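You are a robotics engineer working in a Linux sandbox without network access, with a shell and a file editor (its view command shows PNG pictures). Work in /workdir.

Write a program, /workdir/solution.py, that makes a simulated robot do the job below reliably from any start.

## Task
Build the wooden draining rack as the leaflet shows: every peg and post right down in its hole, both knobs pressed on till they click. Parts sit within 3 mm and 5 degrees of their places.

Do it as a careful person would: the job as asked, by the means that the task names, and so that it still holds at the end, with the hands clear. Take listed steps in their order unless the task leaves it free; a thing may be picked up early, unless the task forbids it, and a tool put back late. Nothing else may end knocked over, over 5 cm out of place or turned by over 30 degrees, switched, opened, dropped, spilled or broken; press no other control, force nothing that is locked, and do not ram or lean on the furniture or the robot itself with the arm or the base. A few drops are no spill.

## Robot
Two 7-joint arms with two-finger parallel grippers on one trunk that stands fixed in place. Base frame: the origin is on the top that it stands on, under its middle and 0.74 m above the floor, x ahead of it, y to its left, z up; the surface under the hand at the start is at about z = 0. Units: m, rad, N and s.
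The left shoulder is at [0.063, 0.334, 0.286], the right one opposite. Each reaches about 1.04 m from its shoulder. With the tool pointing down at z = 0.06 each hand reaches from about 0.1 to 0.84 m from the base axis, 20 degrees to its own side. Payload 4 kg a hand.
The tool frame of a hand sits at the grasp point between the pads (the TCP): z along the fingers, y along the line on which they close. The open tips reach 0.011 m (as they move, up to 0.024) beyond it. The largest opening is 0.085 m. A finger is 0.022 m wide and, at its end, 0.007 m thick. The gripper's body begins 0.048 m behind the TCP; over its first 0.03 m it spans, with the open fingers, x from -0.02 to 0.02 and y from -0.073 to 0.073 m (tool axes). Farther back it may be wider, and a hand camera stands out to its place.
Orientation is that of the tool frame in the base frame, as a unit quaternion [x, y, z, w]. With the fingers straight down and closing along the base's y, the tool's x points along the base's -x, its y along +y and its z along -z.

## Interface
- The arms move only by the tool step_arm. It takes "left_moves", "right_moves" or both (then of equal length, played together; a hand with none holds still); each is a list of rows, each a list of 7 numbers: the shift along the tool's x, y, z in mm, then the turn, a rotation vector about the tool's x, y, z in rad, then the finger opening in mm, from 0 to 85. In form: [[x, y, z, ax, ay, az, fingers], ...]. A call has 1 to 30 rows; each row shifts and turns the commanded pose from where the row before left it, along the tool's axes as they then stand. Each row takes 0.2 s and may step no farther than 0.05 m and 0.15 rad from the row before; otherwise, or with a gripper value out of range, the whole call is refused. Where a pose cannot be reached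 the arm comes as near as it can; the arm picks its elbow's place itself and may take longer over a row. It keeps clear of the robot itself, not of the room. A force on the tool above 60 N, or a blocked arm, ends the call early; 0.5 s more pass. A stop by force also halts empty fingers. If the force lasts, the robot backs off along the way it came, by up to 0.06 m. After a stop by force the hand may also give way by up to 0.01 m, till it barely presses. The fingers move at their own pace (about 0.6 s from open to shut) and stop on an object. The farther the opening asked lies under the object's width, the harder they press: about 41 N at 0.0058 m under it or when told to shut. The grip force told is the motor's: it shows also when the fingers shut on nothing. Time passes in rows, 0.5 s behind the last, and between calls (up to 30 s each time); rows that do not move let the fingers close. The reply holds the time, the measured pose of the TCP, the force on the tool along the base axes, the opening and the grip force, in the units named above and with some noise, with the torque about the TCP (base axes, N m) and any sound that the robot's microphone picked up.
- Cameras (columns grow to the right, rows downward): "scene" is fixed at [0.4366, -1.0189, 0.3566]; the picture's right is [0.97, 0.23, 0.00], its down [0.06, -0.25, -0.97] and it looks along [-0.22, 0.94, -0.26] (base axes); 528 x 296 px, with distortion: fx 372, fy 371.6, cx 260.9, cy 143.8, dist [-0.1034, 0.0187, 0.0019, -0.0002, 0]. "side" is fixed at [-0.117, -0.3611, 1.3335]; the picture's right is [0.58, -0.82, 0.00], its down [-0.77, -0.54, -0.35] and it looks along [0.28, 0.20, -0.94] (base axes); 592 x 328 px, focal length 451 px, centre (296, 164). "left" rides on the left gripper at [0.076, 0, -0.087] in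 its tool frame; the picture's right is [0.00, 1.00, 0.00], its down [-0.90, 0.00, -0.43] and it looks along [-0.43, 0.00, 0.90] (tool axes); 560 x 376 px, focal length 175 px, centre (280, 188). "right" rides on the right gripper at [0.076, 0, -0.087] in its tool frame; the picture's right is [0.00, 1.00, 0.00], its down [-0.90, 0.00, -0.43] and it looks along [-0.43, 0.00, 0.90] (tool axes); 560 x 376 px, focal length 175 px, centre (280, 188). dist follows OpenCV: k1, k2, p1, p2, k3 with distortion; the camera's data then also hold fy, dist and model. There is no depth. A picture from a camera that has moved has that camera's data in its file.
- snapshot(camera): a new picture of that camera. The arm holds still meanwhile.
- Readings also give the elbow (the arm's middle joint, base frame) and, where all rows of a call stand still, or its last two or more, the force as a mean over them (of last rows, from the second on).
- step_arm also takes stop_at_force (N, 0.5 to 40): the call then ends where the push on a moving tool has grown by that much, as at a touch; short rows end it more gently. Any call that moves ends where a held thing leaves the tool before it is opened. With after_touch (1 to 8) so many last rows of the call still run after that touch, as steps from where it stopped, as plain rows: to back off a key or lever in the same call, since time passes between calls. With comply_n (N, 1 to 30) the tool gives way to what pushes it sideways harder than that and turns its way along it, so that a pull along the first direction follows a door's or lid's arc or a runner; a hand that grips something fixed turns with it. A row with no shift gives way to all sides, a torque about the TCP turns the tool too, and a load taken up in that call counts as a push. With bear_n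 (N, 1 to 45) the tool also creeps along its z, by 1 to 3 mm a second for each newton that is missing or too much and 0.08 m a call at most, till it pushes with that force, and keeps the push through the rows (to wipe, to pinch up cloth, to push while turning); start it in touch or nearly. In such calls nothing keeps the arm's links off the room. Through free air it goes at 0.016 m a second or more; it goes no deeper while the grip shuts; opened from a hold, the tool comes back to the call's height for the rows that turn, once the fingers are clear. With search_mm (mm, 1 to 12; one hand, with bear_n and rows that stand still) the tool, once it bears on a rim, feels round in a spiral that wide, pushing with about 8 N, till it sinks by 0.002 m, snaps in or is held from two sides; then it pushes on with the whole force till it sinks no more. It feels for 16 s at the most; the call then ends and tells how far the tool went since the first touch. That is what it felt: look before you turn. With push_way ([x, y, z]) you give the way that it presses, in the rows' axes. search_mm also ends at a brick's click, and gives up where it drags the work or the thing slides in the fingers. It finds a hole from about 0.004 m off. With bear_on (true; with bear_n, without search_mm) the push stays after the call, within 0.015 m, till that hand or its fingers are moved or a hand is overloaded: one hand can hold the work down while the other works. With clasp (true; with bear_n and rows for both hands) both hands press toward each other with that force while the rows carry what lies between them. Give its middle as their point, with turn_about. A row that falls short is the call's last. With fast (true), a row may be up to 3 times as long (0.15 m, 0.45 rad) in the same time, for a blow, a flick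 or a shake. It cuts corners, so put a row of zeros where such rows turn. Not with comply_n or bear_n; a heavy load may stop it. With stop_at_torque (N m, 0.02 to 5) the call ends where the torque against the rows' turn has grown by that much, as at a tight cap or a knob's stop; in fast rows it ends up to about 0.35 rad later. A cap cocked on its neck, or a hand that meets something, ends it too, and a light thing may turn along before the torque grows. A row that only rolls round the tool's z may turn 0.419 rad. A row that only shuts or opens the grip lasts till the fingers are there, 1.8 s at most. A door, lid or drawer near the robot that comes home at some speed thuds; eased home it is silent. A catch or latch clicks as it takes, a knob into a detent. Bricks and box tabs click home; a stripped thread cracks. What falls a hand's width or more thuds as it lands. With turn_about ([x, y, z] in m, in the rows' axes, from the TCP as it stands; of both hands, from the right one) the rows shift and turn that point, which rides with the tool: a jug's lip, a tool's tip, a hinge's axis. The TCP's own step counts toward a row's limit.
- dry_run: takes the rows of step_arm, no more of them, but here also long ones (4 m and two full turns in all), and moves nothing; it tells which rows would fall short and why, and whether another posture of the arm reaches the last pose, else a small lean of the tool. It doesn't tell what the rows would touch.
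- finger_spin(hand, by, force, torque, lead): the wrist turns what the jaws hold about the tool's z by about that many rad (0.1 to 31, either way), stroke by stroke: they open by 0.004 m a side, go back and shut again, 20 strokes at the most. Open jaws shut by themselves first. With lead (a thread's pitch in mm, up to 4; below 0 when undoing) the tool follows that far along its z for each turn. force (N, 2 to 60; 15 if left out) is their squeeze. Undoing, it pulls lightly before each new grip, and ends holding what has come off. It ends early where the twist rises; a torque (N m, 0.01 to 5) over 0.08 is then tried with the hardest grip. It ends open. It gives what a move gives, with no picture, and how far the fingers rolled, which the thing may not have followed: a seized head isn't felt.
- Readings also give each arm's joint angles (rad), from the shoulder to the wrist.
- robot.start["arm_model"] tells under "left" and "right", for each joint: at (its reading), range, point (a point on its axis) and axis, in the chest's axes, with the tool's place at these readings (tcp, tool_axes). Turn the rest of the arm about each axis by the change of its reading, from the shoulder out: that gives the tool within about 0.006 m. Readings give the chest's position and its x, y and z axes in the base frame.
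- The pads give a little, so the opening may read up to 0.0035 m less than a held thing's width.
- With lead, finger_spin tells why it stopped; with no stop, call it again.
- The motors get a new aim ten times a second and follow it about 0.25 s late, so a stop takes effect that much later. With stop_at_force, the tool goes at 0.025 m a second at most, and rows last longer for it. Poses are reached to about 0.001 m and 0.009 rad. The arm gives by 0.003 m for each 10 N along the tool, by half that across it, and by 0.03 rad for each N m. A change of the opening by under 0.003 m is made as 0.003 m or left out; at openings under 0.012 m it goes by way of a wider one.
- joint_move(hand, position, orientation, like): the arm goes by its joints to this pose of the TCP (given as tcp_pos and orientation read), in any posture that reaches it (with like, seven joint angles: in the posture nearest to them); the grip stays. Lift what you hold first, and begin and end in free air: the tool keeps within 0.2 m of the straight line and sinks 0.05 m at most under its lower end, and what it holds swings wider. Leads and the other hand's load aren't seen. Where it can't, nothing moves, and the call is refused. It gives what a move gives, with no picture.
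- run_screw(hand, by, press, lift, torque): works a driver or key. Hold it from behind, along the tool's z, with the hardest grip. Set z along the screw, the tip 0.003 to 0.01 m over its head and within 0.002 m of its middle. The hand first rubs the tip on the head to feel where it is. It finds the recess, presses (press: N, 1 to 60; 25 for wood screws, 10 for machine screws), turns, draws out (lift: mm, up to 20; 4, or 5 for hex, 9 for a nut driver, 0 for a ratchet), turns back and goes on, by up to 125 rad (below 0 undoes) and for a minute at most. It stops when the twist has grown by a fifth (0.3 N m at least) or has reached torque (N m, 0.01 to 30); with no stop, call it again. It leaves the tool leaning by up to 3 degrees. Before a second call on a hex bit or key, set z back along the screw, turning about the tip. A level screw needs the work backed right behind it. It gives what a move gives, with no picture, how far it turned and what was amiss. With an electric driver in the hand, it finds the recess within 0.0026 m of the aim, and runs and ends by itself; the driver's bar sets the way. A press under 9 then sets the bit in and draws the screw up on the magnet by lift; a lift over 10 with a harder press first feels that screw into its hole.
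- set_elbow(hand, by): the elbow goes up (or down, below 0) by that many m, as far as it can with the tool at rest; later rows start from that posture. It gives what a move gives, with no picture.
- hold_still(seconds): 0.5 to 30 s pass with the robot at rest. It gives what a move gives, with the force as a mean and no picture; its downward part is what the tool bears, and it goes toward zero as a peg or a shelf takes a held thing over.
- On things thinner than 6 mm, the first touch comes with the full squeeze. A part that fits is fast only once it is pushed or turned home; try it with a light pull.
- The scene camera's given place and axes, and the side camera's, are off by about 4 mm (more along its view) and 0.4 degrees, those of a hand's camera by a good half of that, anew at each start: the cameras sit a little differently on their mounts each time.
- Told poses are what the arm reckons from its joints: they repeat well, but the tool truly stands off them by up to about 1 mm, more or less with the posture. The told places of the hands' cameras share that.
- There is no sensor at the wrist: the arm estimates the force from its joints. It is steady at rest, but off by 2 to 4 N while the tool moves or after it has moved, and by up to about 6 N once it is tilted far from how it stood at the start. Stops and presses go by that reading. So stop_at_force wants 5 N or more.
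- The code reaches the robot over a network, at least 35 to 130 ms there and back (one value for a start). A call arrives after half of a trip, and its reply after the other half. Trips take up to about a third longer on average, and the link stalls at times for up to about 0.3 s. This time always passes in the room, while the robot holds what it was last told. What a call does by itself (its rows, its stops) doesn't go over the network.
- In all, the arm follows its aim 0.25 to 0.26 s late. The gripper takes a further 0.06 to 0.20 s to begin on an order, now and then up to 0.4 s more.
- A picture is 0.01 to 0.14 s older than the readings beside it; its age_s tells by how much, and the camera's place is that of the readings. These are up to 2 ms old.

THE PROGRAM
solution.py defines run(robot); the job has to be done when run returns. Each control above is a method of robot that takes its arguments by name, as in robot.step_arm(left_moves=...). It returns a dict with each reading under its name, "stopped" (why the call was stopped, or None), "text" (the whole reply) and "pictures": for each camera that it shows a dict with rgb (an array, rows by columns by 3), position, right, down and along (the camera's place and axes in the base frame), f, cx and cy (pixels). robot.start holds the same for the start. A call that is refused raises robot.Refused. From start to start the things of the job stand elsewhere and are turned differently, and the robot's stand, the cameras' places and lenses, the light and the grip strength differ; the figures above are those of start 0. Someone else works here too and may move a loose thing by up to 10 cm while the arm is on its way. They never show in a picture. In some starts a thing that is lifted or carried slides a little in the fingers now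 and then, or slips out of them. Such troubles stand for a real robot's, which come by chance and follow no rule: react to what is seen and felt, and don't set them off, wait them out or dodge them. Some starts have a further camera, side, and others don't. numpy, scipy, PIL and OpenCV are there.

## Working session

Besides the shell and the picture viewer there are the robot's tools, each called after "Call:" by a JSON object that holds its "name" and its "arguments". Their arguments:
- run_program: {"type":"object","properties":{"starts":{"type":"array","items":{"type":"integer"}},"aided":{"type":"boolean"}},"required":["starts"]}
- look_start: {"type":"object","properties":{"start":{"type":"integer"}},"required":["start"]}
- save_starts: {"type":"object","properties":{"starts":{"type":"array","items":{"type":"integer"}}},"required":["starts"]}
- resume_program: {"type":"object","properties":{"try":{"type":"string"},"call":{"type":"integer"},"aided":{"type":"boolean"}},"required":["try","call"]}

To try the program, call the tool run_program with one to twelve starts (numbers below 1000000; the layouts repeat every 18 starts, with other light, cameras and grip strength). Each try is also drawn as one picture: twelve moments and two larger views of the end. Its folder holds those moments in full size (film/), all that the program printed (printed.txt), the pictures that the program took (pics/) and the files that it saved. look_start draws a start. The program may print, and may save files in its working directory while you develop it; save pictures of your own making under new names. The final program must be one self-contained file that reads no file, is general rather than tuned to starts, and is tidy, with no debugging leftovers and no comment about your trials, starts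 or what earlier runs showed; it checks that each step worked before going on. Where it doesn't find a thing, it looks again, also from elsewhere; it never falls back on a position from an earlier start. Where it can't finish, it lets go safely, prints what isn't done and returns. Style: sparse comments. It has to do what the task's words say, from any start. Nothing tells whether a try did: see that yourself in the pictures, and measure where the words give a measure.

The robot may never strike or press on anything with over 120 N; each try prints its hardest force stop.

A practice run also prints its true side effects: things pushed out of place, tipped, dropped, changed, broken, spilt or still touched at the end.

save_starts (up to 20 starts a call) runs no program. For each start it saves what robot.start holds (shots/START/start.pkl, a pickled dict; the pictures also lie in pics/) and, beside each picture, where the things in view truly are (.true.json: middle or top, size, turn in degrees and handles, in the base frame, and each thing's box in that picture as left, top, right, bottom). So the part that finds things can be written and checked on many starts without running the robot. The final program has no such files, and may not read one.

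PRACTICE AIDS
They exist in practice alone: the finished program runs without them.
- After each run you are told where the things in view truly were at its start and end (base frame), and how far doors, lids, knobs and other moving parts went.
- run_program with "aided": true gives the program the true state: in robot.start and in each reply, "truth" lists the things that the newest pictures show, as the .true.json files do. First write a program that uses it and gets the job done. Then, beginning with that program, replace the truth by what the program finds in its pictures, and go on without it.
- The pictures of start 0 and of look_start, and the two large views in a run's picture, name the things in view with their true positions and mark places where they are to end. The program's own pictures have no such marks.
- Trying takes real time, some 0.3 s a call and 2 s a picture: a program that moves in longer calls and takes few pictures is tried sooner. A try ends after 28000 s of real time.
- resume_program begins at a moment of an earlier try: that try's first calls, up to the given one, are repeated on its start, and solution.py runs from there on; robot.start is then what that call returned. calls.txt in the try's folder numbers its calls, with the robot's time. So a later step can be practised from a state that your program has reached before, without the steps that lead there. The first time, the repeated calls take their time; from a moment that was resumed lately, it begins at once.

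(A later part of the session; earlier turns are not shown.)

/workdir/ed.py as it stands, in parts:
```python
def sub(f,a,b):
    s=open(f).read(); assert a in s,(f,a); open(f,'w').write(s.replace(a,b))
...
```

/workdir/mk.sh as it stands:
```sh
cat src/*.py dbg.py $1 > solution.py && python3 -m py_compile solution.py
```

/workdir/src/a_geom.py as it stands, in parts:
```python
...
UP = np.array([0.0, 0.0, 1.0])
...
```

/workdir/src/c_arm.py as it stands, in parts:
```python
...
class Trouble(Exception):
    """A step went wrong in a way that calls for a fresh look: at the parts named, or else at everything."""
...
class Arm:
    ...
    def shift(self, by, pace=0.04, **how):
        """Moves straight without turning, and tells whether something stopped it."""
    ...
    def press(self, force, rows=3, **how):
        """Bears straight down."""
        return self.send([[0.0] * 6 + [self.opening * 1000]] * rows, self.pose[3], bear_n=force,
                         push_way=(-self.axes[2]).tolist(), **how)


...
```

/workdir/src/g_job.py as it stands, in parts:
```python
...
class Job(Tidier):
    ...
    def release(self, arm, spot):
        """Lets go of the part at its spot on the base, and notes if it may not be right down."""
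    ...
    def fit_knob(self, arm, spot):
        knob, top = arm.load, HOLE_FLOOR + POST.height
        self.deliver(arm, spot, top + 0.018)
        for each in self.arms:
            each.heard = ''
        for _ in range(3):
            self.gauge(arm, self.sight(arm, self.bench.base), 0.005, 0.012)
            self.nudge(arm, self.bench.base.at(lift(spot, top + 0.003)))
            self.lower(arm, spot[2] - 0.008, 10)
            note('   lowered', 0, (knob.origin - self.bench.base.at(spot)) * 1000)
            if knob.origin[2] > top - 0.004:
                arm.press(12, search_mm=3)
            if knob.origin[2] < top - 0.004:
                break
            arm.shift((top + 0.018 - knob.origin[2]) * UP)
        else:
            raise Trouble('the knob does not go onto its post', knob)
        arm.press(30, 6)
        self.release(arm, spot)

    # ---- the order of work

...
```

```bash
cd /workdir && cat src/f_tidy.py src/d_bench.py
```

```text
# ---------------------------------------------------------------- putting right what has fallen

GRIP_POINTS = {BAR: [(u, 0, BAR.grip) for u in (0, -0.06, 0.06, -0.12, 0.12)],
               PEG: [(0, 0, z) for z in (PEG.grip, 0.048, 0.011, 0.09)],
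               POST: [(0, 0, z) for z in (POST.grip, 0.048, 0.011, 0.13)],
               POT: [(0, 0, z) for z in (POT.grip, 0.048)], KNOB: [(0, 0, KNOB.grip)]}


def settings(kind, corners, up, slack=0.0):
    """How a part, given in the tool frame, can be set on the table: quarter turns from upright, tilt, TCP height."""
    turns = [(quarters, wrap(np.arctan2(-up[0], -up[2]) + quarters * np.pi / 2))
             for quarters in {BAR: (0,), PEG: (0, 2, 1, -1)}.get(kind, (0, 1, -1))]
    for quarters, tilt in [(1, 0.0)] if kind is KNOB and abs(up[1]) > 0.3 else turns:
        height = -(corners @ frame(0.0, tilt)[2]).min()
        if -1.1 - slack < tilt < 0.85 + slack and height + 0.02 * slack > gripper_depth(kind.width, tilt):
            yield quarters, tilt, height


def bother(part, pose):
    """What it costs to stand the part up again from this grasp."""
    axes = frame(*pose[3:])
    corners, cloud = ((part.at(p) - pose[:3]) @ axes for p in (part.kind.corners, part.kind.cloud))
    if (cloud[:, 2] < np.where(abs(cloud[:, 0]) < 0.026, -0.044, -0.075)).any():
        return np.inf
    up = part.axes[:, 2] @ axes
    relays = [quarters % 2 for quarters, _, _ in settings(part.kind, corners, up)]
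    return 9 * min(relays, default=np.inf) + 3 * abs(up[1])


def way_out(nooks, sky, pose, opening, cargo):
    """A pose open to the sky that a straight, clear move from this one leads to, or None."""
    axes, back = frame(0.0, pose[4]), -pointing(pose[3], pose[4])
    hand = nooks.hand(opening, pose[4])
    for way in (UP, back, lift(back, 0.05)):
        for distance in np.arange(0.012, 0.17, 0.012):
            out = pose + [*(distance * way / norm(way)), 0, 0]
            points = spread(np.vstack([hand, cargo @ axes.T]) if distance > 0.02 else hand, out[None])
            if nooks.overlap(points, 0.002)[0] > 0:
                break
            if distance > 0.02 and sky.overlap(points, 0.004)[0] < 0:
                return out


class Tidier(Mover):
    def grip(self, arm, part, opening):
        """Shuts the fingers on the part, which they draw into their middle."""
        arm.grip(0.0)
        if abs(arm.gap - part.kind.width + 0.001) > 0.003:
            arm.grip(opening)
            raise Trouble('the %s is not between the fingers' % part.kind.name, part)
        for stand in (self.bench.base, self.bench.holder):
            stand.riders = [p for p in stand.riders if p is not part]
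        part.origin = part.origin - arm.axes[:, 1] * (arm.axes[:, 1] @ (part.middle - arm.tcp))
        arm.carry(part)

    def holds(self, part):
        """Clear grasps of a part that lies anyhow, after which it can be set down; the best come first."""
        kind, options = part.kind, []
        any_side = kind is KNOB or part.lean < 0.05 and kind is not BAR
        psi = np.arctan2(-part.axes[0, 1], part.axes[1, 1]) + np.arange(0, 24, 1 if any_side else 12) * np.pi / 12
        pinch = kind.pinch if kind in (KNOB, POT, BAR) else 0.016
        for rank, point in enumerate(part.at(GRIP_POINTS[kind])):
            level = self.bench.level(point)
            nooks = self.bench.nooks(part, level)
            for arm, opening, tilt in itertools.product(self.arms, (kind.opening, kind.width + 0.008),
                                                        np.arange(-1.05, 0.61, 0.15)):
                rise = max(level + 0.001 + gripper_depth(kind.width, tilt) - pinch * np.cos(tilt) - point[2], 0)
                if rise > 0.008:
                    continue
                extra = 0.3 * rank + abs(tilt) + 200 * (kind.opening - opening) + (arm is not self.active)
                options += [(cost + extra + bother(part, pose), arm, opening, pose, nooks) for cost, pose in
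                            self.stances(arm, nooks, opening, pinch * UP, tilt, point + rise * UP, psi, 4) if cost < 30]
        return sorted((o for o in options if o[0] < np.inf), key=lambda o: o[0])

    def take(self, part):
        """Picks up a part that lies anyhow, and returns the arm, or None if no hand gets at it."""
        sky, refusals = self.bench.relief(part), 0
        for _, arm, opening, pose, nooks in self.holds(part)[:80]:
            out = way_out(nooks, sky, pose, opening, (part.at(part.kind.probes) - pose[:3]) @ frame(*pose[3:]))
            if out is None or refusals > 12:
                continue
            note('take', part.kind.name, _, arm.name, opening, pose, out)
            path = self.way(arm, out, opening, [pose])
            refusals += path is None
            if path is not None:
                self.fly(arm, path, opening)
                if arm.shift(pose[:3] - arm.tcp, 0.01, stop_at_force=8) and norm(arm.tcp - pose[:3]) > 0.004:
                    arm.shift(out[:3] - arm.tcp)
                    raise Trouble('the hand met something on its way to the %s' % part.kind.name, part)
                self.grip(arm, part, opening)
                arm.shift(0.002 * UP)
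                arm.shift(out[:3] + 0.002 * UP - arm.tcp, 0.01, stop_at_force=20)
                return arm

    def set_down(self, arm):
        """Sets the held part on a free spot: upright if its grip allows, else laid so that it can be stood up next."""
        part, relief, options = arm.load, self.bench.relief(arm.load), []
        kind, corners = part.kind, part.kind.corners @ arm.hold[1].T + arm.hold[0]
        middle = arm.hold[1] @ kind.middle + arm.hold[0]
        for (quarters, tilt, height), (room, xy) in itertools.product(settings(kind, corners, arm.hold[1][:, 2], 0.06),
                                                                      self.bench.free_spots(part)):
            target, headings = lift(xy, height + middle @ frame(0.0, tilt)[2]), [(0.0, None)]
            if quarters % 2:
                nexts = self.stances(arm, relief, kind.opening, 0.016 * UP, -0.9, target + 0.005 * UP, count=4)
                away = np.pi - np.arctan2(*(frame(0.0, tilt) @ arm.hold[1][:, 2])[1::-1])
                headings = [(42, None)] + [(12 + cost, [pose[3] + away]) for cost, pose in nexts]
            for extra, psi in headings:
                found = self.stances(arm, relief, kind.loose, middle, tilt, target, psi, 2, arm.cargo())
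                options += [(cost + extra - 60 * room, pose) for cost, pose in found if cost < 30]
        for _, pose in sorted(options, key=lambda o: o[0])[:20]:
            note('set', kind.name, _, pose)
            path = self.way(arm, raised(pose, 0.015), then=[pose])
            if path is not None:
                self.fly(arm, path)
                return self.let_go(arm)
        raise Trouble('there is no place to set the %s down' % kind.name)

    def let_go(self, arm):
        """Lowers the held part till something bears it, and lets go."""
        part = arm.load
        arm.shift(-(part.at(part.kind.corners)[:, 2].min() + 0.006) * UP, 0.002, stop_at_force=6)
        arm.carry(None)
        arm.grip(part.kind.loose)
        arm.shift(max(part.top + 0.04 - arm.tcp[2], 0.02) * UP, 0.015)

    def shoves(self, part, level, nooks):
        """Pushes that bring the part into the open, as start and stroke of the fingertips; the best come first."""
        spine, cloud, room = part.at(part.kind.probes), part.at(part.kind.cloud), self.bench.room(part, level)
        yaw = np.arctan2(*(spine[-1] - spine[0])[1::-1])
        on_edge, options = part.kind is BAR and part.lean > 1, []
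        height = level + (0.018 if on_edge else np.clip(part.middle[2] - level - 0.003, 0.002, 0.012))
        for way in lift(heading(yaw + np.pi / 12 * np.array([6, 18] if on_edge else range(24))), 0.0):
            across = np.cross(UP, way)
            behind = ((cloud - part.middle) @ way)[abs((cloud - part.middle) @ across) < 0.015].min() - 0.019
            for stroke in (0.03,) if on_edge else (0.03, 0.06, 0.1, 0.15):
                swept = np.vstack([spine + s * way for s in np.arange(0.012, stroke + 0.01, 0.006)])
                if nooks.overlap(swept, 0.002) > 0:
                    break
                gain = min(room[FINE.index(spine + stroke * way)].max(), 0.05) - 0.1 * stroke - 1e-5 * len(options)
                for aside in (0.0, -0.006, 0.006):
                    start = lift(part.middle + behind * way + aside * across, height)
                    options.append((gain, start, (stroke + 0.01) * way))
        return [o[1:] for o in sorted(options, key=lambda o: -o[0])]

    def shove(self, part):
        level = self.bench.level(part.middle)
        nooks, sky = self.bench.nooks(part, level), self.bench.relief(part)
        for start, stroke in self.shoves(part, level, nooks):
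            psi, options = np.arctan2(stroke[1], stroke[0]) + np.arange(8) * np.pi / 4, []
            for arm, tilt in itertools.product(self.arms, np.arange(-0.9, 0.61, 0.15)):
                tip = finger_reach(0.0) * UP
                point = start + (gripper_depth(0.0, tilt) - tip[2] * np.cos(tilt)) * UP
                options += [(cost + 2 * abs(tilt) + (arm is not self.active), arm, pose)
                            for cost, pose in self.stances(arm, nooks, 0.0, tip, tilt, point, psi, 4) if cost < 30]
            for _, arm, pose in sorted(options, key=lambda o: o[0]):
                lane = pose + np.linspace(0, 1, 12)[:, None] * np.r_[stroke, 0, 0]
                if nooks.overlap(spread(nooks.hand(0.0, pose[4]), lane), 0.002).max() > 0:
                    continue
                out = way_out(nooks, sky, pose, 0.0, NOTHING)
                path = None if out is None else self.way(arm, out, then=[pose, lane[-1]])
                if path is not None:
                    note('shove', part.kind.name, _, arm.name, pose, stroke)
                    self.fly(arm, path, 0.0)
                    arm.shift(pose[:3] - arm.tcp, 0.01, stop_at_force=8)
                    if norm(arm.tcp - pose[:3]) < 0.004:
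                        arm.shift(stroke, 0.01, stop_at_force=10)
                        part.origin = part.origin + lift(arm.tcp - pose[:3], 0.0)
                        arm.shift(pose[:3] + 0.002 * UP - arm.tcp, 0.01, stop_at_force=12)
                    arm.shift(out[:3] - arm.tcp, 0.01, stop_at_force=12)
                    return
        raise Lost('no hand gets at the %s' % part.kind.name)

    def tidy(self, part):
        """One step toward having the part stand free on the table. Returns the part that it moved."""
        bench = self.bench
        spine = part.at(part.kind.probes)
        near = {p: norm(spine[:, :2] - p.origin[:2]).min() - part.kind.width / 2 for p in bench.rods
                if p.kind is PEG and p is not part and p.lean < 0.05}
        blockers = sorted([p for p in near if near[p] < 0.05], key=near.get)
        if any(p in bench.base.riders for p in blockers):
            blockers = [p for p in bench.base.riders if p.kind is PEG][-1:]
        for thing in [part] + blockers:
            arm = self.take(thing)
            if arm:
                self.set_down(arm)
                return thing
        self.shove(part)
        return part


# ---------------------------------------------------------------- knowing where things are

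LOOKS = {BOARD: ('wood', [0.028]), BAR: ('wood', [0.012]), BLOCK: ('slate', [0.02]),
         KNOB: ('teal', [0.013]), POT: ('teal', [0.015, 0.08])}


def pixel_move(view, point, shift):
    """The level move of a point that shifts it so in the picture."""
    return view.back(view.project(point) + shift, point[2]) - point


def trace(view, part, reach, low=-1.0, high=1.0):
    """How far a round part's outline between two of its heights lies from where it is thought to be."""
    uv, normal, points = (np.vstack(x) for x in zip(*[outline(view, s) for s in part.solids()]))
    height = (points - part.origin) @ part.axes[:, 2]
    keep = (height >= low) & (height <= high)
    if keep.sum() < 6:
        return np.zeros(3), 0.0
    if part.kind is KNOB or (part.kind is POT and high > 0.05):
        image, contrast = -view.red, 0.1
    else:
        image = view.jade if part.kind is POT else view.gold
        inside = np.percentile(view.pick(image, uv[keep] - 3 * normal[keep]), 70)
        contrast = 0.15 * max(inside, 0.1)
    middle = points[keep].mean(0)
    pixels = max(reach * view.f / norm(middle - view.pos), 2.0)
    shift, agree = match(view, image, uv[keep], normal[keep], pixels, contrast)
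    return pixel_move(view, middle, shift), agree


class Bench:
    """The parts, and the heights of whatever else stands on the table."""

    def __init__(self, arms):
        self.base, self.holder, self.rail, self.pot = Part(BOARD), Part(BLOCK), Part(BAR), Part(POT)
        self.knobs = [Part(KNOB), Part(KNOB)]
        self.rods = [Part(POST, (*uv, SOCKET_FLOOR)) for uv in SOCKETS[:2]]
        self.rods += [Part(PEG, (*uv, SOCKET_FLOOR)) for uv in SOCKETS[2:]]
        self.holder.riders = list(self.rods)
        self.parts = [self.base, self.holder, self.rail, self.pot, *self.knobs, *self.rods]
        for part in (self.holder, self.pot):
            part.put((-1.0, 0.0, 0.0))
        self.trunk = [Part(MAST)] + [Part(COLUMN, lift(arm.shoulder, 0.0)) for arm in arms]
        self.clutter = np.full(FINE.shape, 0.28, np.float32)
        self.table, self.wall = np.zeros(COARSE.shape, bool), np.inf
        self.confirmed, self.first_views = [], []

    def others(self, *skip):
        return [p for p in self.parts if p not in skip]

    def heights(self, *skip):
        """The heights of all but these parts: as they are likely to be, and at worst."""
        known = FINE.paint([s for p in self.trunk + self.others(*skip) for s in p.solids()])
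        known[FINE.xy[..., 0] >= self.wall] = 1.0
        inward = cv2.distanceTransform(np.uint8(self.clutter > 0), cv2.DIST_L2, 5) * FINE.cell
        return np.maximum(known, np.minimum(self.clutter, 0.02 + 1.7 * inward)), np.maximum(known, self.clutter)

    def relief(self, *skip):
        return Relief(*self.heights(*skip))

    def nooks(self, part, level):
        """The relief for work close above a level, and under the rail."""
        roof = self.rail if self.rail in self.base.riders else None
        return Relief(*(h * (h > level + 0.001) for h in self.heights(part, roof)), roof)

    def room(self, part, level):
        """For each place, how far it is from the table's edge and from anything higher than the level."""
        free = (self.heights(part)[1] <= level + 0.001) & self.table[FINE_IN_COARSE]
        return cv2.distanceTransform(np.uint8(free), cv2.DIST_L2, 5) * FINE.cell

    def free_spots(self, part):
        room = np.minimum(self.room(part, 0.0), 0.09) - 0.03 * norm(FINE.xy - part.middle[:2])
        room[(FINE.xy[..., 0] < 0.12) | (FINE.xy[..., 0] > self.wall - 0.17) | (abs(FINE.xy[..., 1]) > 0.55)] = -1
        spots = []
        while len(spots) < 30 and room.max() > 0.025:
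            spots.append((room.max(), FINE.xy[np.unravel_index(room.argmax(), room.shape)]))
            room[norm(FINE.xy - spots[-1][1]) < 0.06] = -1
        return spots

    def ground(self, holes=True):
        """The heights of the faces that a part may fall on."""
        heights = COARSE.paint(self.base.solids() + self.holder.solids())
        for stand, bores, floor in ((self.base, BORES, HOLE_FLOOR), (self.holder, SOCKET_BORES, SOCKET_FLOOR)) * holes:
            for u, v, r in bores:
                heights[norm(COARSE.xy - place(stand.pose, (u, v))) < r] = floor
        return heights

    def level(self, point):
        height = float(self.ground(False)[COARSE.index(point)])
        return height * (height < point[2])

    def astray(self):
        """The loose parts that don't stand upright on the table."""
        return [p for p in self.others(*self.base.riders, *self.holder.riders) if p.lean > 0.05 or p.origin[2] > 0.004]

    def clear_view(self, view, part):
        """The view without the things that may hide the part."""
        return view.without([p for p in self.others(part) if p.top > min(part.top, 0.04) + 1e-6])

    def past_riders(self, view, part):
        """The view without the fitted parts that may hide a part on or over the base."""
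        near = norm((view.pos - part.origin)[:2])
        return view.without([p for p in self.base.riders if p.kind is BAR or norm((view.pos - p.origin)[:2]) < near])

    def refit(self, view, part, reach):
        """A standing part's pose as the view shows it, and the share of its edges that agree."""
        view = self.clear_view(view, part)
        if part.kind not in SHAPES:
            move, agree = trace(view, part, 1.5 * reach)
            return part.pose + move, agree
        pose, agree = SHAPES[part.kind].fit(view, part.pose, 0, 0)
        if agree < 0.85:
            wider = SHAPES[part.kind].fit(view, part.pose, reach, 6 * reach)
            pose, agree = wider if wider[1] > max(agree + 0.1, 0.6) else (pose, agree)
        return pose, agree

    def locate(self, views, part, reach):
        """The same, from the two best of the nearest views."""
        fits = [self.refit(v, part, reach) for v in self.nearest(views, lift(part.origin, part.top))[:4]]
        poses, agree = zip(*sorted(fits + [(part.pose, 0.0)], key=lambda fit: -fit[1])[:2])
        return np.average(poses, 0, np.array(agree) ** 4 + 1e-9), np.mean(agree)

    def sight(self, view, part):
        """Corrects a standing part's place from one view, and tells whether it is there."""
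        pose, agree = self.refit(view, part, 0.006)
        note('   sight', part.kind.name, (pose - part.pose) * 1000, agree)
        if agree > 0.5:
            part.put(pose)
        return agree > (0.15 if part in self.confirmed else 0.4)

    def nearest(self, views, point):
        return sorted(views, key=lambda v: norm(v.pos - point) - v.sees(point))

    def area(self, part):
        return self.table & (norm(COARSE.xy - part.origin[:2]) < part.range)

    def stayed(self, views, part):
        """Tells whether the part is still where it was, and if so corrects its place."""
        if part.range > 0.2:
            return False
        pose, agree = self.locate(views, part, 0.005)
        note('   stayed', part.kind.name, (pose - part.pose) * 1000, agree)
        if agree > 0.65:
            part.put(pose)
        return agree > 0.65

    def find(self, views, part, known):
        """Searches for a standing part by its colour and edges, and tells whether it found it."""
        kind, views = part.kind, [v.without(known, 3) for v in views]
        layer, heights = LOOKS[kind]
        image = np.min([COARSE.mosaic(views, layer, z) for z in heights], 0) * self.table
        if kind not in SHAPES:
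            # The leaflet shows such things too, but without bare table round them.
            disc = np.float32(COARSE.disc(0.02 + kind.width))
            image *= step(cv2.filter2D(COARSE.mosaic(views, 'table', 0.0), -1, disc / disc.sum()), 0.1, 0.35)
        size = np.ptp(kind.solids[0], axis=0) if kind in SHAPES else (kind.width,)
        former, best = part.pose, (0.0, part.pose)
        for score, pose in COARSE.spots(image, size, 3, self.area(part)):
            pose[2] = former[2] + wrap(2 * (pose[2] - former[2])) / 2
            for flip in [0, np.pi][:(score > 0.15) * (1 + (kind is BOARD))]:
                part.put(pose + [0, 0, flip])
                if kind in SHAPES:
                    part.put(SHAPES[kind].search(self.nearest(views, part.origin)[:3], part.pose, 0.018, 0.07))
                else:
                    part.put(self.locate(views, part, 0.27 * kind.width)[0])
                if kind is BLOCK:
                    self.face_holder(views)
                fitted, agree = self.locate(views, part, 0.005)
                note('   find', kind.name, score, fitted, agree)
                if agree + score > best[0] and agree > 0.45:
                    best = (agree + score, fitted)
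        part.put(best[1])
        return best[0] > 0.8

    def remember(self, views):
        """Keeps these views without the parts, so that nothing else in them is later taken for one."""
        self.first_views = [v.without(self.parts, 4) for v in views]

    def hunt(self, views, kind, known, centre, reach, seats):
        """The places where a part of this kind may lie anyhow, or sit at one of the seats, as scores and poses."""
        clues = [Clues(v, kind, self.base, self.holder, known + self.trunk) for v in views]
        taken = np.maximum(cv2.erode(self.clutter, FINE.disc(0.02)), FINE.paint([p.solids()[0] for p in self.trunk]))
        area = self.table & (taken[COARSE_IN_FINE] == 0) & (norm(COARSE.xy - centre[:2]) < reach)
        props = self.relief(*self.others(self.base, self.holder, *known)).maps[0.014][COARSE_IN_FINE]
        starts = guesses(clues, kind, self.ground(), props, area)
        starts += [(np.r_[seat + kind.middle, self.base.pose[2], 0, 0], True) for seat in seats
                   if norm((seat - centre)[:2]) < reach]
        before = [Clues(v, kind, self.base, self.holder, self.trunk) for v in self.first_views]
        fits = [(score - 1.5 * max(backing(closest(before, pose[:3], 3), kind, pose), 0), pose)
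                for score, pose in (polish(clues, kind, *start) for start in starts)]
        leads = []
        for score, pose in sorted(fits, key=lambda lead: -lead[0]):
            if all(norm(pose[:3] - other[:3]) > 0.04 for _, other in leads):
                leads.append((score, settle(kind, pose)))
        note('   hunt', kind.name, len(views), [(f[0], f[1][:3], f[1][3:5]) for f in leads[:3]])
        return leads

    def shows(self, views, part):
        """Tells whether the views bear out the part's pose, or at least don't speak against it."""
        higher = [p for p in self.others(part) if p.top > part.middle[2] + 0.002]
        clues = [Clues(v, part.kind, self.base, self.holder, higher) for v in views]
        support = [c.support(part.kind, part.origin, part.axes) * c.pixel(part.middle) for c in clues]
        note('   shows', part.kind.name, np.array(support) / (part.kind.width * part.kind.length))
        return (np.mean(support) > -0.045 * part.kind.width * part.kind.length or part in self.rods
                and any(trace(self.past_riders(v, part), part, 0.002, low=0.022)[1] > 0.5 for v in views))

    def face_holder(self, views):
        """Turns the holder so that the posts are at the end where tall edges show."""
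        scores, posts = [], [p for p in self.holder.riders if p.kind is POST]
        for _ in range(2):
            self.holder.put(self.holder.pose + [0, 0, np.pi])
            total = 0.0
            for view, post in itertools.product(views, posts):
                uv, normal, points = outline(view, post.solids()[0])
                keep = (points[:, 2] > 0.11) & view.sees(points)
                image = np.log(view.grey + 10)
                rises = [view.rises(s * image, uv[keep], normal[keep], 2.0)[1] for s in (-1, 1)]
                total += step(np.maximum(*rises), 0.02, 0.08).sum() - 0.4 * keep.sum()
            scores.append(total)
        note('   face', scores)
        if scores[0] > scores[1]:
            self.holder.put(self.holder.pose + [0, 0, np.pi])

    def find_table(self, views):
        bare = cv2.morphologyEx(np.uint8(COARSE.mosaic(views, 'table', 0.0) > 0.5), cv2.MORPH_OPEN, COARSE.disc(0.008))
        labels, _ = ndimage.label(bare)
        sizes = np.bincount(labels.flat) * (np.arange(labels.max() + 1) > 0)
        cells = np.argwhere(sizes[labels] > 0.2 * sizes.max())[:, ::-1].astype(np.int32)
        self.table = cv2.fillConvexPoly(np.zeros_like(bare), cv2.convexHull(cells), 1) > 0
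        self.wall = COARSE.xy[self.table][:, 0].max()

    def find_all(self, views, skip):
        """Finds the parts that stand on the table, and returns those that it misses."""
        if not self.table.any():
            self.find_table(views)
        loose = [p for p in (self.base, self.holder, self.rail, self.pot, *self.knobs)
                 if p not in self.base.riders + skip]
        self.confirmed = [p for p in loose if self.stayed(views, p)]
        known, missed = self.confirmed + self.base.riders * (self.base in self.confirmed), []
        for part in loose:
            if part in known:
                continue
            if self.find(views, part, known):
                known += [part, *part.riders]
                part.range = 0.16
            else:
                missed.append(part)
        return missed

    def map_clutter(self, views):
        """Whatever hides the table and is no part counts as high as no view sees the table through it."""
        def bare(xy, z):
            points = lift(xy, z)
            seen = np.array([v.sees(points) for v in views])
            return (seen & np.array([v.sample(v.table, points) > 0.6 for v in views])).sum(0), seen.sum(0)
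        parts = cv2.dilate(COARSE.paint([s for p in self.parts for s in p.solids()]), COARSE.disc(0.012)) > 0
        free, seen = bare(COARSE.xy, 0.0)
        covered = (free <= 0.25 * seen) & ~parts & (COARSE.xy[..., 0] > 0.12)
        covered = cv2.morphologyEx(np.uint8(covered), cv2.MORPH_OPEN, COARSE.disc(0.012)) > 0
        heights = np.zeros(COARSE.shape, np.float32)
        for z in np.arange(0.04, 0.29, 0.02):
            heights[covered] = z
            free, seen = bare(COARSE.xy[covered], z)
            covered[covered] = free <= (seen > 3)
        heights = np.where(heights > 0, cv2.morphologyEx(heights, cv2.MORPH_CLOSE, COARSE.disc(0.024)), 0)
        self.clutter = heights[FINE_IN_COARSE]
```

```bash
cd /workdir && cat ed.py && cat > /tmp/e.py <<'EOF'
from ed import *
sub(J, """        arm.press(30, 6)
        self.release(arm, spot)

    # ---- the order""", """        if 'pop' in arm.press(30, 6)['text']:
            arm.shift(0.035 * UP, 0.015)
            raise Trouble('the knob has sprung off its post', knob)
        self.release(arm, spot)

    # ---- the order""")
EOF
PYTHONPATH=. python3 /tmp/e.py && sh mk.sh && grep -n "pop" runs/032_start1003/log.txt | head; cat sm.sh; cat dbg.py
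```

```text
def sub(f,a,b):
    s=open(f).read(); assert a in s,(f,a); open(f,'w').write(s.replace(a,b))
def cut(f,a,b,new):
    s=open(f).read(); i=s.index(a); j=s.index(b,i) if b else len(s); open(f,'w').write(s[:i]+new+s[j:])
G,V,A,B,E=['src/'+x for x in ('a_geom.py','b_vision.py','c_arm.py','d_bench.py','e_move.py')]
F,T,J=['src/'+x for x in ('d_afallen.py','f_tidy.py','g_job.py')]
264:      r t314 6 [377.2 -30.1 185.4] 3.243 0.322 F6,-0,31 e632/55 g23.1 foot [383.5 -29.6 155.6] {'bear_n': 30}  (heard: pop)
# summary of runs: retries per part, troubles
for d in runs/$1*; do echo "== $d $(grep -c 'look#' $d/log.txt) looks; pokes: $(awk '/lowered/{n++} /RESULT (post|peg|pot|rail|knob)/{printf "%s%d ", substr($2,1,2), n; n=0}' $d/log.txt) tamps $(grep -c 'RESULT tamp' $d/log.txt) swings $(grep -c '^swing' $d/log.txt) maxcost $(grep '^plan' $d/log.txt | awk '{if($3>m)m=$3} END{print m}') $(grep TROUBLE $d/log.txt | cut -c9-60 | tr '\n' ';')"; done

np.set_printoptions(suppress=True,linewidth=250,precision=3)
import os,time
LOG=open('log.txt','w') if not globals().get('OFFLINE') else None
def _f(x):
    if isinstance(x,(float,np.floating)): return '%.3f'%x
    if isinstance(x,(tuple,list)): return '('+' '.join(_f(y) for y in x)+')'
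    if isinstance(x,np.ndarray) and x.ndim==1: return '['+' '.join(('%.1f' if abs(x).max()>4 else '%.3f')%y for y in x)+']'
    return str(x)
NCALL=[0]
def note(*a):
    s=' '.join(_f(x) for x in a)
    if LOG: LOG.write(s+'\n'); LOG.flush()
    elif globals().get('VERBOSE'): print(s)
def note_move(arm,r,rows,how):
    ex=[l[:150] for l in r['text'].split('\n') if not l.startswith(('hardest','left_','right_','chest','clock','truth','left joints','right joints','stopped'))]
    note('     ',arm.name[0],'t%.0f'%r['clock'],len(rows),arm.tcp*1000,'%.3f %.3f'%tuple(arm.pose[3:]),'F%.0f,%.0f,%.0f'%tuple(r[arm.name+'_wrist_force']),'e%.0f/%.0f'%(arm.elbow_height*1000,((arm.shoulder+arm.elbow(arm.pose))[2]-arm.elbow_height)*1000),'g%.1f'%(arm.gap*1000),
         ('foot '+_f(arm.load.origin*1000)) if arm.load else '',{k[:6]:v for k,v in how.items() if k!='push_way'} or '',('STOP '+r['stopped'].split(':',1)[-1][:50]) if r['stopped'] else '',ex or '')
_look=Arm.look
def _look2(self):
    v=_look(self); NCALL[0]+=1; v.n=NCALL[0]
    note('    look#%d'%NCALL[0],self.name[0])
    if LOG and 'JOB' in globals():
        import pickle
        B=JOB[0].bench
        with open('state.pkl','ab') as f: pickle.dump(dict(n=NCALL[0],arm=self.name,gap=self.gap,mount=self.mount,load=B.parts.index(self.load) if self.load else None,parts=[(p.origin,p.axes) for p in B.parts]),f)
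    return v
Arm.look=_look2
_init=Job.__init__
def _init2(self,robot):
    _init(self,robot); globals()['JOB']=[self]
Job.__init__=_init2
```

Call:
{"name": "run_program", "arguments": {"starts": [1003,1013,1015,1016]}}

```text
start 1003: the program ran to its end; ended at 771 s after 536 calls; force stops 0; side effects: none; picture: runs/035_start1003/film.png
truly, at the start (base frame, m): rack base middle [0.243, -0.004, 0.015], turned -34.0 degrees; plate peg middle [0.252, 0.208, 0.056], turned -86.0 degrees; plate peg middle [0.249, 0.253, 0.056], turned -86.0 degrees; plate peg middle [0.297, 0.212, 0.056], turned -86.0 degrees; plate peg middle [0.294, 0.256, 0.056], turned -86.0 degrees; plate peg middle [0.342, 0.215, 0.056], turned -86.0 degrees; plate peg middle [0.339, 0.26, 0.056], turned -86.0 degrees; plate peg middle [0.387, 0.218, 0.056], turned -86.0 degrees; plate peg middle [0.384, 0.263, 0.056], turned -86.0 degrees; rail post middle [0.432, 0.221, 0.089], turned -86.0 degrees; rail post middle [0.429, 0.266, 0.089], turned -86.0 degrees; cloth rail middle [0.487, -0.079, 0.007], turned -87.0 degrees; cutlery pot middle [0.339, -0.262, 0.048], turned 14.0 degrees; rail knob middle [0.326, -0.181, 0.013], turned -158.0 degrees; rail knob middle [0.207, -0.226, 0.013], turned -71.0 degrees; rack leaflet middle [0.624, 0.079, 0.133], turned -90.0 degrees
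truly, at the end (base frame, m): rack base middle [0.243, -0.004, 0.015], turned -34.0 degrees; plate peg middle [0.189, -0.023, 0.058], turned -76.0 degrees; plate peg middle [0.221, -0.045, 0.058], turned -130.0 degrees; plate peg middle [0.122, 0.022, 0.058], turned -149.0 degrees; plate peg middle [0.155, 0.0, 0.058], turned -154.0 degrees; plate peg middle [0.221, 0.025, 0.058], turned 178.0 degrees; plate peg middle [0.254, 0.003, 0.058], turned 150.0 degrees; plate peg middle [0.155, 0.07, 0.058], turned -148.0 degrees; plate peg middle [0.188, 0.048, 0.058], turned 165.0 degrees; rail post middle [0.167, 0.111, 0.091], turned -47.0 degrees; rail post middle [0.378, -0.033, 0.091], turned -125.0 degrees; cloth rail middle [0.272, 0.039, 0.152], turned -34.0 degrees; cutlery pot middle [0.302, -0.069, 0.058], turned -150.0 degrees; rail knob middle [0.167, 0.111, 0.172], turned -33.0 degrees; rail knob middle [0.378, -0.033, 0.173], turned -62.0 degrees; plinth ring middle [0.273, -0.765, 0.007], turned -90.0 degrees
truly, parts that move: white pizza box lid flap turns from 90 (shut) to 0 (open) degrees: 0 at the start, 0 to 0 on the way, 0 at the end
Looking again: the rail slipped out of the fingers

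start 1013: the program ran to its end; ended at 776 s after 543 calls; force stops 0; side effects: none; picture: runs/035_start1013/film.png
truly, at the start (base frame, m): rack base middle [0.203, -0.006, 0.015], turned -90.0 degrees; plate peg middle [0.129, 0.218, 0.056], turned -96.0 degrees; plate peg middle [0.134, 0.263, 0.056], turned -96.0 degrees; plate peg middle [0.174, 0.213, 0.056], turned -96.0 degrees; plate peg middle [0.179, 0.258, 0.056], turned -96.0 degrees; plate peg middle [0.219, 0.208, 0.056], turned -96.0 degrees; plate peg middle [0.224, 0.253, 0.056], turned -96.0 degrees; plate peg middle [0.264, 0.204, 0.056], turned -96.0 degrees; plate peg middle [0.268, 0.249, 0.056], turned -96.0 degrees; rail post middle [0.308, 0.199, 0.089], turned -96.0 degrees; rail post middle [0.313, 0.244, 0.089], turned -96.0 degrees; cloth rail middle [0.368, -0.065, 0.007], turned 84.0 degrees; cutlery pot middle [0.019, -0.094, 0.048], turned 105.0 degrees; rail knob middle [0.237, -0.241, 0.013], turned 124.0 degrees; rail knob middle [0.017, -0.241, 0.013], turned -47.0 degrees; rack leaflet middle [0.537, 0.01, 0.133], turned -90.0 degrees
truly, at the end (base frame, m): rack base middle [0.203, -0.006, 0.015], turned -90.0 degrees; plate peg middle [0.157, 0.029, 0.058], turned -150.0 degrees; plate peg middle [0.157, -0.011, 0.058], turned 169.0 degrees; plate peg middle [0.157, 0.109, 0.058], turned -122.0 degrees; plate peg middle [0.157, 0.069, 0.058], turned 167.0 degrees; plate peg middle [0.215, 0.029, 0.058], turned 125.0 degrees; plate peg middle [0.215, -0.011, 0.058], turned 115.0 degrees; plate peg middle [0.215, 0.11, 0.058], turned 81.0 degrees; plate peg middle [0.215, 0.069, 0.058], turned 93.0 degrees; rail post middle [0.255,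 0.122, 0.091], turned -91.0 degrees; rail post middle [0.255, -0.133, 0.091], turned 121.0 degrees; cloth rail middle [0.256, -0.006, 0.152], turned 90.0 degrees; cutlery pot middle [0.183, -0.09, 0.058], turned -73.0 degrees; rail knob middle [0.255, 0.122, 0.172], turned 87.0 degrees; rail knob middle [0.255, -0.133, 0.172], turned -38.0 degrees; white pizza box lid flap middle [0.208, 0.715, 0.002], turned to 0.0 degrees (shut 90.0, open 0.0)
truly, parts that move: white pizza box lid flap turns from 90 (shut) to 0 (open) degrees: 0 at the start, 0 to 0 on the way, 0 at the end
Looking again: the left arm fell short

start 1015: the program ran to its end; ended at 956 s after 563 calls; force stops 0; side effects: none; picture: runs/035_start1015/film.png
truly, at the start (base frame, m): rack base middle [0.142, -0.168, 0.015], turned 8.0 degrees; plate peg middle [0.173, 0.084, 0.056], turned -129.0 degrees; plate peg middle [0.202, 0.119, 0.056], turned -129.0 degrees; plate peg middle [0.208, 0.056, 0.056], turned -129.0 degrees; plate peg middle [0.237, 0.091, 0.056], turned -129.0 degrees; plate peg middle [0.243, 0.028, 0.056], turned -129.0 degrees; plate peg middle [0.271, 0.063, 0.056], turned -129.0 degrees; plate peg middle [0.278, -0.001, 0.056], turned -129.0 degrees; plate peg middle [0.306, 0.034, 0.056], turned -129.0 degrees; rail post middle [0.313, -0.029, 0.089], turned -129.0 degrees; rail post middle [0.341, 0.006, 0.089], turned -129.0 degrees; cloth rail middle [0.392, -0.242, 0.007], turned -83.0 degrees; cutlery pot middle [0.291, -0.407, 0.048], turned 179.0 degrees; rail knob middle [0.163, -0.293, 0.013], turned -88.0 degrees; rail knob middle [0.073, -0.421, 0.013], turned -2.0 degrees; rack leaflet middle [0.548, -0.111, 0.133],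 turned -88.0 degrees
truly, at the end (base frame, m): rack base middle [0.142, -0.168, 0.015], turned 8.0 degrees; plate peg middle [0.114, -0.218, 0.058], turned -81.0 degrees; plate peg middle [0.153, -0.213, 0.058], turned -150.0 degrees; plate peg middle [0.034, -0.229, 0.058], turned 0.0 degrees; plate peg middle [0.074, -0.224, 0.058], turned -73.0 degrees; plate peg middle [0.106, -0.161, 0.058], turned -155.0 degrees; plate peg middle [0.145, -0.156, 0.058], turned -156.0 degrees; plate peg middle [0.026, -0.172, 0.058], turned 17.0 degrees; plate peg middle [0.066, -0.166, 0.058], turned -169.0 degrees; rail post middle [0.008, -0.134, 0.091], turned -172.0 degrees; rail post middle [0.262, -0.099, 0.091], turned -134.0 degrees; cloth rail middle [0.135, -0.117, 0.152], turned -172.0 degrees; cutlery pot middle [0.229, -0.177, 0.058], turned 74.0 degrees; rail knob middle [0.008, -0.134, 0.172], turned -35.0 degrees; rail knob middle [0.262, -0.099, 0.172], turned 37.0 degrees; swivel spout middle [0.311, -0.54, 0.057], turned 180.0 degrees
truly, parts that move: white pizza box right lid wing turns from 90 (shut) to 0 (open) degrees: 0 at the start, 0 to 0 on the way, 0 at the end
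Looking again: the base is not where it was

start 1016: the program ran to its end; ended at 883 s after 540 calls; force stops 0; side effects: none; picture: runs/035_start1016/film.png
truly, at the start (base frame, m): rack base middle [0.253, -0.07, 0.015], turned -41.0 degrees; plate peg middle [0.221, 0.131, 0.056], turned -65.0 degrees; plate peg middle [0.202, 0.172, 0.056], turned -65.0 degrees; plate peg middle [0.262, 0.15, 0.056], turned -65.0 degrees; plate peg middle [0.243, 0.191, 0.056], turned -65.0 degrees; plate peg middle [0.303, 0.169, 0.056], turned -65.0 degrees; plate peg middle [0.284, 0.21, 0.056], turned -65.0 degrees; plate peg middle [0.344, 0.188, 0.056], turned -65.0 degrees; plate peg middle [0.325, 0.228, 0.056], turned -65.0 degrees; rail post middle [0.384, 0.206, 0.089], turned -65.0 degrees; rail post middle [0.366, 0.247, 0.089], turned -65.0 degrees; cloth rail middle [0.473, -0.236, 0.007], turned 87.0 degrees; cutlery pot middle [0.377, -0.286, 0.048], turned 72.0 degrees; rail knob middle [0.306, -0.289, 0.013], turned -45.0 degrees; rail knob middle [0.386, -0.397, 0.013], turned 158.0 degrees; rack leaflet middle [0.623, -0.116, 0.133], turned -89.0 degrees
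truly, at the end (base frame, m): rack base middle [0.255, -0.063, 0.015], turned -44.0 degrees; plate peg middle [0.198, -0.072, 0.058], turned -148.0 degrees; plate peg middle [0.227, -0.099, 0.058], turned -125.0 degrees; plate peg middle [0.14, -0.017, 0.058], turned -130.0 degrees; plate peg middle [0.169, -0.044, 0.058], turned -153.0 degrees; plate peg middle [0.238, -0.03, 0.058], turned 179.0 degrees; plate peg middle [0.267, -0.058, 0.058], turned 134.0 degrees; plate peg middle [0.18, 0.025, 0.058], turned -153.0 degrees; plate peg middle [0.209, -0.002, 0.058], turned 142.0 degrees; rail post middle [0.199, 0.064, 0.091], turned 59.0 degrees; rail post middle [0.384, -0.114, 0.091], turned -129.0 degrees; cloth rail middle [0.292, -0.025, 0.152], turned 136.0 degrees; cutlery pot middle [0.302, -0.137, 0.058], turned 176.0 degrees; rail knob middle [0.384, -0.114, 0.172], turned 41.0 degrees; rail knob middle [0.199, 0.064, 0.172], turned 170.0 degrees; base seal middle [0.288, -0.58, 0.023], turned -90.0 degrees
truly, parts that move: white pizza box right lid wing turns from 90 (shut) to 0 (open) degrees: 0 at the start, 0 to 0 on the way, 0 at the end
Looking again: the rail does not go onto the posts
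```

```bash
cd /workdir && sh sm.sh 035; grep -n "RESULT\|heard" runs/035_start1003/log.txt | head -30; grep -n "TROUBLE" runs/035_start101[56]/log.txt
```

```text
== runs/035_start1003 117 looks; pokes: po1 po1 ra1 kn1 kn1 pe1 pe1 pe1 pe1 pe1 pe1 pe1 pe1 po1  tamps 0 swings 0 maxcost 46.089 the rail slipped out of the fingers;
== runs/035_start1013 112 looks; pokes: po1 po1 ra1 kn1 kn1 pe1 pe1 pe1 pe1 pe1 pe1 pe1 pe1 po1  tamps 1 swings 0 maxcost 56.082 the left arm fell short;
== runs/035_start1015 114 looks; pokes: po1 po1 ra1 kn1 kn1 pe1 pe1 pe1 pe1 pe1 pe1 pe1 pe1 po1  tamps 0 swings 0 maxcost 55.868 the base is not where it was;
== runs/035_start1016 110 looks; pokes: po1 po1 ra4 kn1 kn1 pe1 pe1 pe1 pe1 pe1 pe1 pe1 pe1 po1  tamps 0 swings 0 maxcost 45.853 the rail does not go onto the posts;
127:RESULT post [0.078 -1.329 -0.883]
161:RESULT post [2.322 -2.343 -0.193]
181:      l t212 19 [433.5 -79.2 244.7] -1.307 -0.302 F2,-2,2 e664/-0 g0.0 foot [432.0 -73.4 215.6]  STOP  the held thing left the tool; the commanded pose  (heard: thud)
281:RESULT rail [-0.271 1.907 1.235]
316:      r t376 6 [165.3 113.7 184.4] 3.726 0.159 F1,-1,29 e622/50 g23.6 foot [167.5 114.8 154.4] {'bear_n': 30}  (heard: snap)
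317:RESULT knob [-0.4 3.3 -4.6]
352:      r t410 6 [384.9 -24.3 184.3] 0.743 0.287 F1,0,30 e611/11 g23.1 foot [382.4 -29.0 154.3] {'bear_n': 30}  (heard: snap)
353:RESULT knob [2.7 3.3 -4.7]
354:      r t412 2 [384.7 -24.8 185.8] 0.743 0.287 F2,1,-0 e611/12 g38.1    (heard: pop)
400:RESULT peg [0.370 -0.376 -0.279]
442:RESULT peg [0.116 -1.083 -0.402]
479:RESULT peg [0.060 -1.128 -2.097]
516:RESULT peg [-0.156 -1.241 -0.702]
555:RESULT peg [-0.304 -1.260 -0.395]
592:RESULT peg [0.755 -2.013 -1.299]
627:RESULT peg [0.447 -1.928 -0.605]
670:RESULT peg [0.813 -1.376 -0.285]
710:RESULT pot [-0.325 -1.998 -2.500]
runs/035_start1015/log.txt:300:TROUBLE the base is not where it was
runs/035_start1016/log.txt:229:TROUBLE the rail does not go onto the posts
```

```bash
cd /workdir && sed -n 282,362p runs/035_start1003/log.txt | cut -c1-200; grep -l "heard: pop" runs/0[23]*/log.txt; grep -h "heard" runs/03*/log.txt | sed 's/.*(heard/(heard/' | sort | uniq -c
```

```text
      r t345 2 [267.4 43.7 174.7] 2.545 -0.298 F1,0,0 e626/39 g38.4    
      r t346 1 [267.0 42.6 199.3] 2.544 -0.300 F1,0,-1 e633/39 g38.1    
    look#50 r
   sight base [0.051 0.296 0.075] 0.970
   shows rail [0.047]
plan knob 44.633 right 0.042 [0.327 -0.177 0.030 1.512 0.150] [0.167 0.109 0.189 3.829 0.150]
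   dry right 9 every row is in reach
   dry right 24 every row is in reach
      r t349 11 [328.0 -177.7 223.2] 1.514 0.144 F1,2,-0 e697/4 g42.0    
    look#51 r
   sight knob [0.592 -0.956 -0.000] 1.000
      r t356 4 [325.9 -177.2 72.1] 1.514 0.149 F-1,0,1 e650/9 g42.0  {'stop_a': 12}  
    look#52 r
   sight knob [0.587 0.985 0.000] 1.000
      r t357 1 [328.6 -177.5 72.4] 1.514 0.146 F-0,2,0 e650/9 g42.0    
      r t359 2 [328.2 -177.7 30.1] 1.517 0.149 F1,2,-0 e627/8 g42.0  {'stop_a': 8}  
      r t360 2 [328.1 -177.7 30.0] 1.517 0.149 F1,2,-0 e627/7 g23.6    
      r t362 3 [328.3 -177.1 55.2] 1.517 0.149 F2,2,-3 e641/9 g23.6 foot [328.3 -179.3 25.2]   
   dry right 17 every row is in reach
      r t365 12 [306.2 -46.3 206.2] 2.508 0.146 F2,2,-3 e673/17 g23.6 foot [308.0 -47.5 176.2]   
      r t367 11 [166.9 110.3 222.6] 3.727 0.143 F0,2,-0 e631/49 g23.6 foot [168.7 111.3 192.6]   
    look#53 r
   sight base [-0.938 0.474 -1.217] 0.987
      r t368 1 [167.2 109.8 218.5] 3.725 0.143 F0,2,-2 e630/50 g23.6 foot [169.0 110.8 188.5] {'stop_a': 12}  
    look#54 r
   sight base [0.017 -0.162 0.571] 0.991
   gauge [0.123 -0.374 0.000] 0.865
      r t369 1 [165.5 110.1 204.0] 3.725 0.143 F1,1,0 e626/51 g23.6 foot [167.4 110.7 174.0] {'stop_a': 8}  
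      r t370 1 [165.7 111.2 204.3] 3.725 0.143 F2,0,1 e626/51 g23.6 foot [167.6 111.9 174.3] {'stop_a': 8}  
      r t371 1 [166.6 110.9 204.2] 3.725 0.143 F2,1,1 e626/51 g23.6 foot [168.5 111.6 174.2] {'stop_a': 8}  
      r t372 1 [165.6 111.1 203.8] 3.725 0.143 F2,2,1 e626/51 g23.6 foot [167.5 111.8 173.8] {'stop_a': 8}  
      r t372 1 [166.3 109.7 203.9] 3.725 0.143 F1,2,0 e626/51 g23.6 foot [168.2 110.4 173.9] {'stop_a': 8}  
      r t374 6 [166.0 110.9 190.2] 3.727 0.148 F1,3,-1 e623/51 g23.6 foot [168.0 111.7 160.2] {'stop_a': 10} STOP  the force on the tool changed by as much as was a 
   lowered 0 [0.084 0.270 1.198]
      r t376 6 [165.3 113.7 184.4] 3.726 0.159 F1,-1,29 e622/50 g23.6 foot [167.5 114.8 154.4] {'bear_n': 30}  (heard: snap)
RESULT knob [-0.4 3.3 -4.6]
      r t378 2 [165.1 113.3 184.7] 3.726 0.157 F1,2,-0 e622/51 g38.1    
      r t379 2 [166.7 110.5 215.8] 3.726 0.146 F2,2,-0 e631/48 g38.1    
    look#55 r
   sight base [0.070 0.133 0.423] 0.984
   shows knob [0.401]
plan knob 46.089 right 0.042 [0.213 -0.224 0.030 0.607 0.300] [0.384 -0.029 0.189 0.750 0.300]
   dry right 14 every row is in reach
   dry right 22 every row is in reach
      r t383 14 [286.0 -82.7 225.4] 2.226 0.227 F0,5,0 e688/9 g42.0    
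      r t386 14 [213.1 -223.7 225.8] 0.611 0.302 F4,0,1 e706/-0 g42.0    
    look#56 r
   sight knob [0.089 0.439 -0.000] 1.000
      r t393 4 [211.7 -223.5 71.5] 0.613 0.304 F1,2,2 e659/7 g42.0  {'stop_a': 12}  
    look#57 r
   sight knob [1.418 0.602 0.000] 0.989
      r t394 1 [214.9 -222.4 71.7] 0.605 0.298 F-0,1,1 e659/7 g42.0    
      r t396 2 [213.8 -222.7 28.6] 0.605 0.300 F3,1,2 e630/5 g42.0  {'stop_a': 8}  
      r t397 2 [213.7 -222.9 30.0] 0.605 0.298 F1,0,1 e631/6 g23.1    
      r t398 3 [213.5 -222.8 54.3] 0.605 0.298 F2,1,-2 e649/6 g23.1 foot [209.8 -225.3 24.3]   
   dry right 10 every row is in reach
      r t402 14 [385.0 -29.0 222.5] 0.749 0.302 F-0,1,0 e621/10 g23.1 foot [381.5 -32.1 192.5]   
    look#58 r
   sight base [0.024 -0.471 0.856] 0.865
      r t403 1 [382.7 -29.0 219.0] 0.747 0.302 F2,1,-0 e621/10 g23.1 foot [379.2 -32.0 189.0] {'stop_a': 12}  
    look#59 r
   sight base [-0.075 0.071 0.303] 0.858
   gauge [0.529 -1.825 0.000] 0.910
      r t404 1 [383.1 -28.2 204.4] 0.747 0.302 F1,1,0 e616/11 g23.1 foot [380.1 -33.0 174.4] {'stop_a': 8}  
      r t405 1 [382.0 -26.6 203.9] 0.749 0.302 F3,0,-1 e616/10 g23.1 foot [379.1 -31.5 173.9] {'stop_a': 8}  
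      r t405 1 [383.1 -28.1 204.3] 0.747 0.302 F1,1,-1 e616/11 g23.1 foot [380.1 -32.9 174.3] {'stop_a': 8}  
      r t406 1 [383.2 -27.0 204.3] 0.747 0.302 F0,1,-1 e616/10 g23.1 foot [380.2 -31.8 174.3] {'stop_a': 8}  
      r t407 1 [382.2 -27.6 204.2] 0.747 0.300 F2,2,-2 e617/10 g23.1 foot [379.3 -32.4 174.2] {'stop_a': 8}  
      r t409 6 [382.5 -27.8 190.1] 0.747 0.302 F1,1,1 e612/11 g23.1 foot [379.6 -32.7 160.1] {'stop_a': 10} STOP  the force on the tool changed by as much as was a 
   lowered 0 [-0.184 -0.325 1.126]
      r t410 6 [384.9 -24.3 184.3] 0.743 0.287 F1,0,30 e611/11 g23.1 foot [382.4 -29.0 154.3] {'bear_n': 30}  (heard: snap)
RESULT knob [2.7 3.3 -4.7]
      r t412 2 [384.7 -24.8 185.8] 0.743 0.287 F2,1,-0 e611/12 g38.1    (heard: pop)
      r t413 2 [383.1 -27.7 214.7] 0.751 0.299 F1,0,-1 e619/11 g38.1    
    look#60 r
   sight base [-0.131 0.060 -0.349] 0.873
   shows knob [0.422]
plan peg 4.510 left 0.030 [0.388 0.215 0.097 -1.032 0.450] [0.155 0.069 0.099 -2.117 0.450]
   dry right 17 every row is in reach
      r t418 16 [359.3 -217.5 400.1] 0.358 -0.002 F2,3,-2 e707/-1 g38.1    
      r t421 16 [347.1 -469.9 400.7] -0.458 -0.001 F2,2,1 e707/-1 g38.1    
runs/032_start1003/log.txt
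runs/035_start1003/log.txt
      2 (heard: pop)
     58 (heard: snap)
      1 (heard: snap, thud)
      1 (heard: thud)
```

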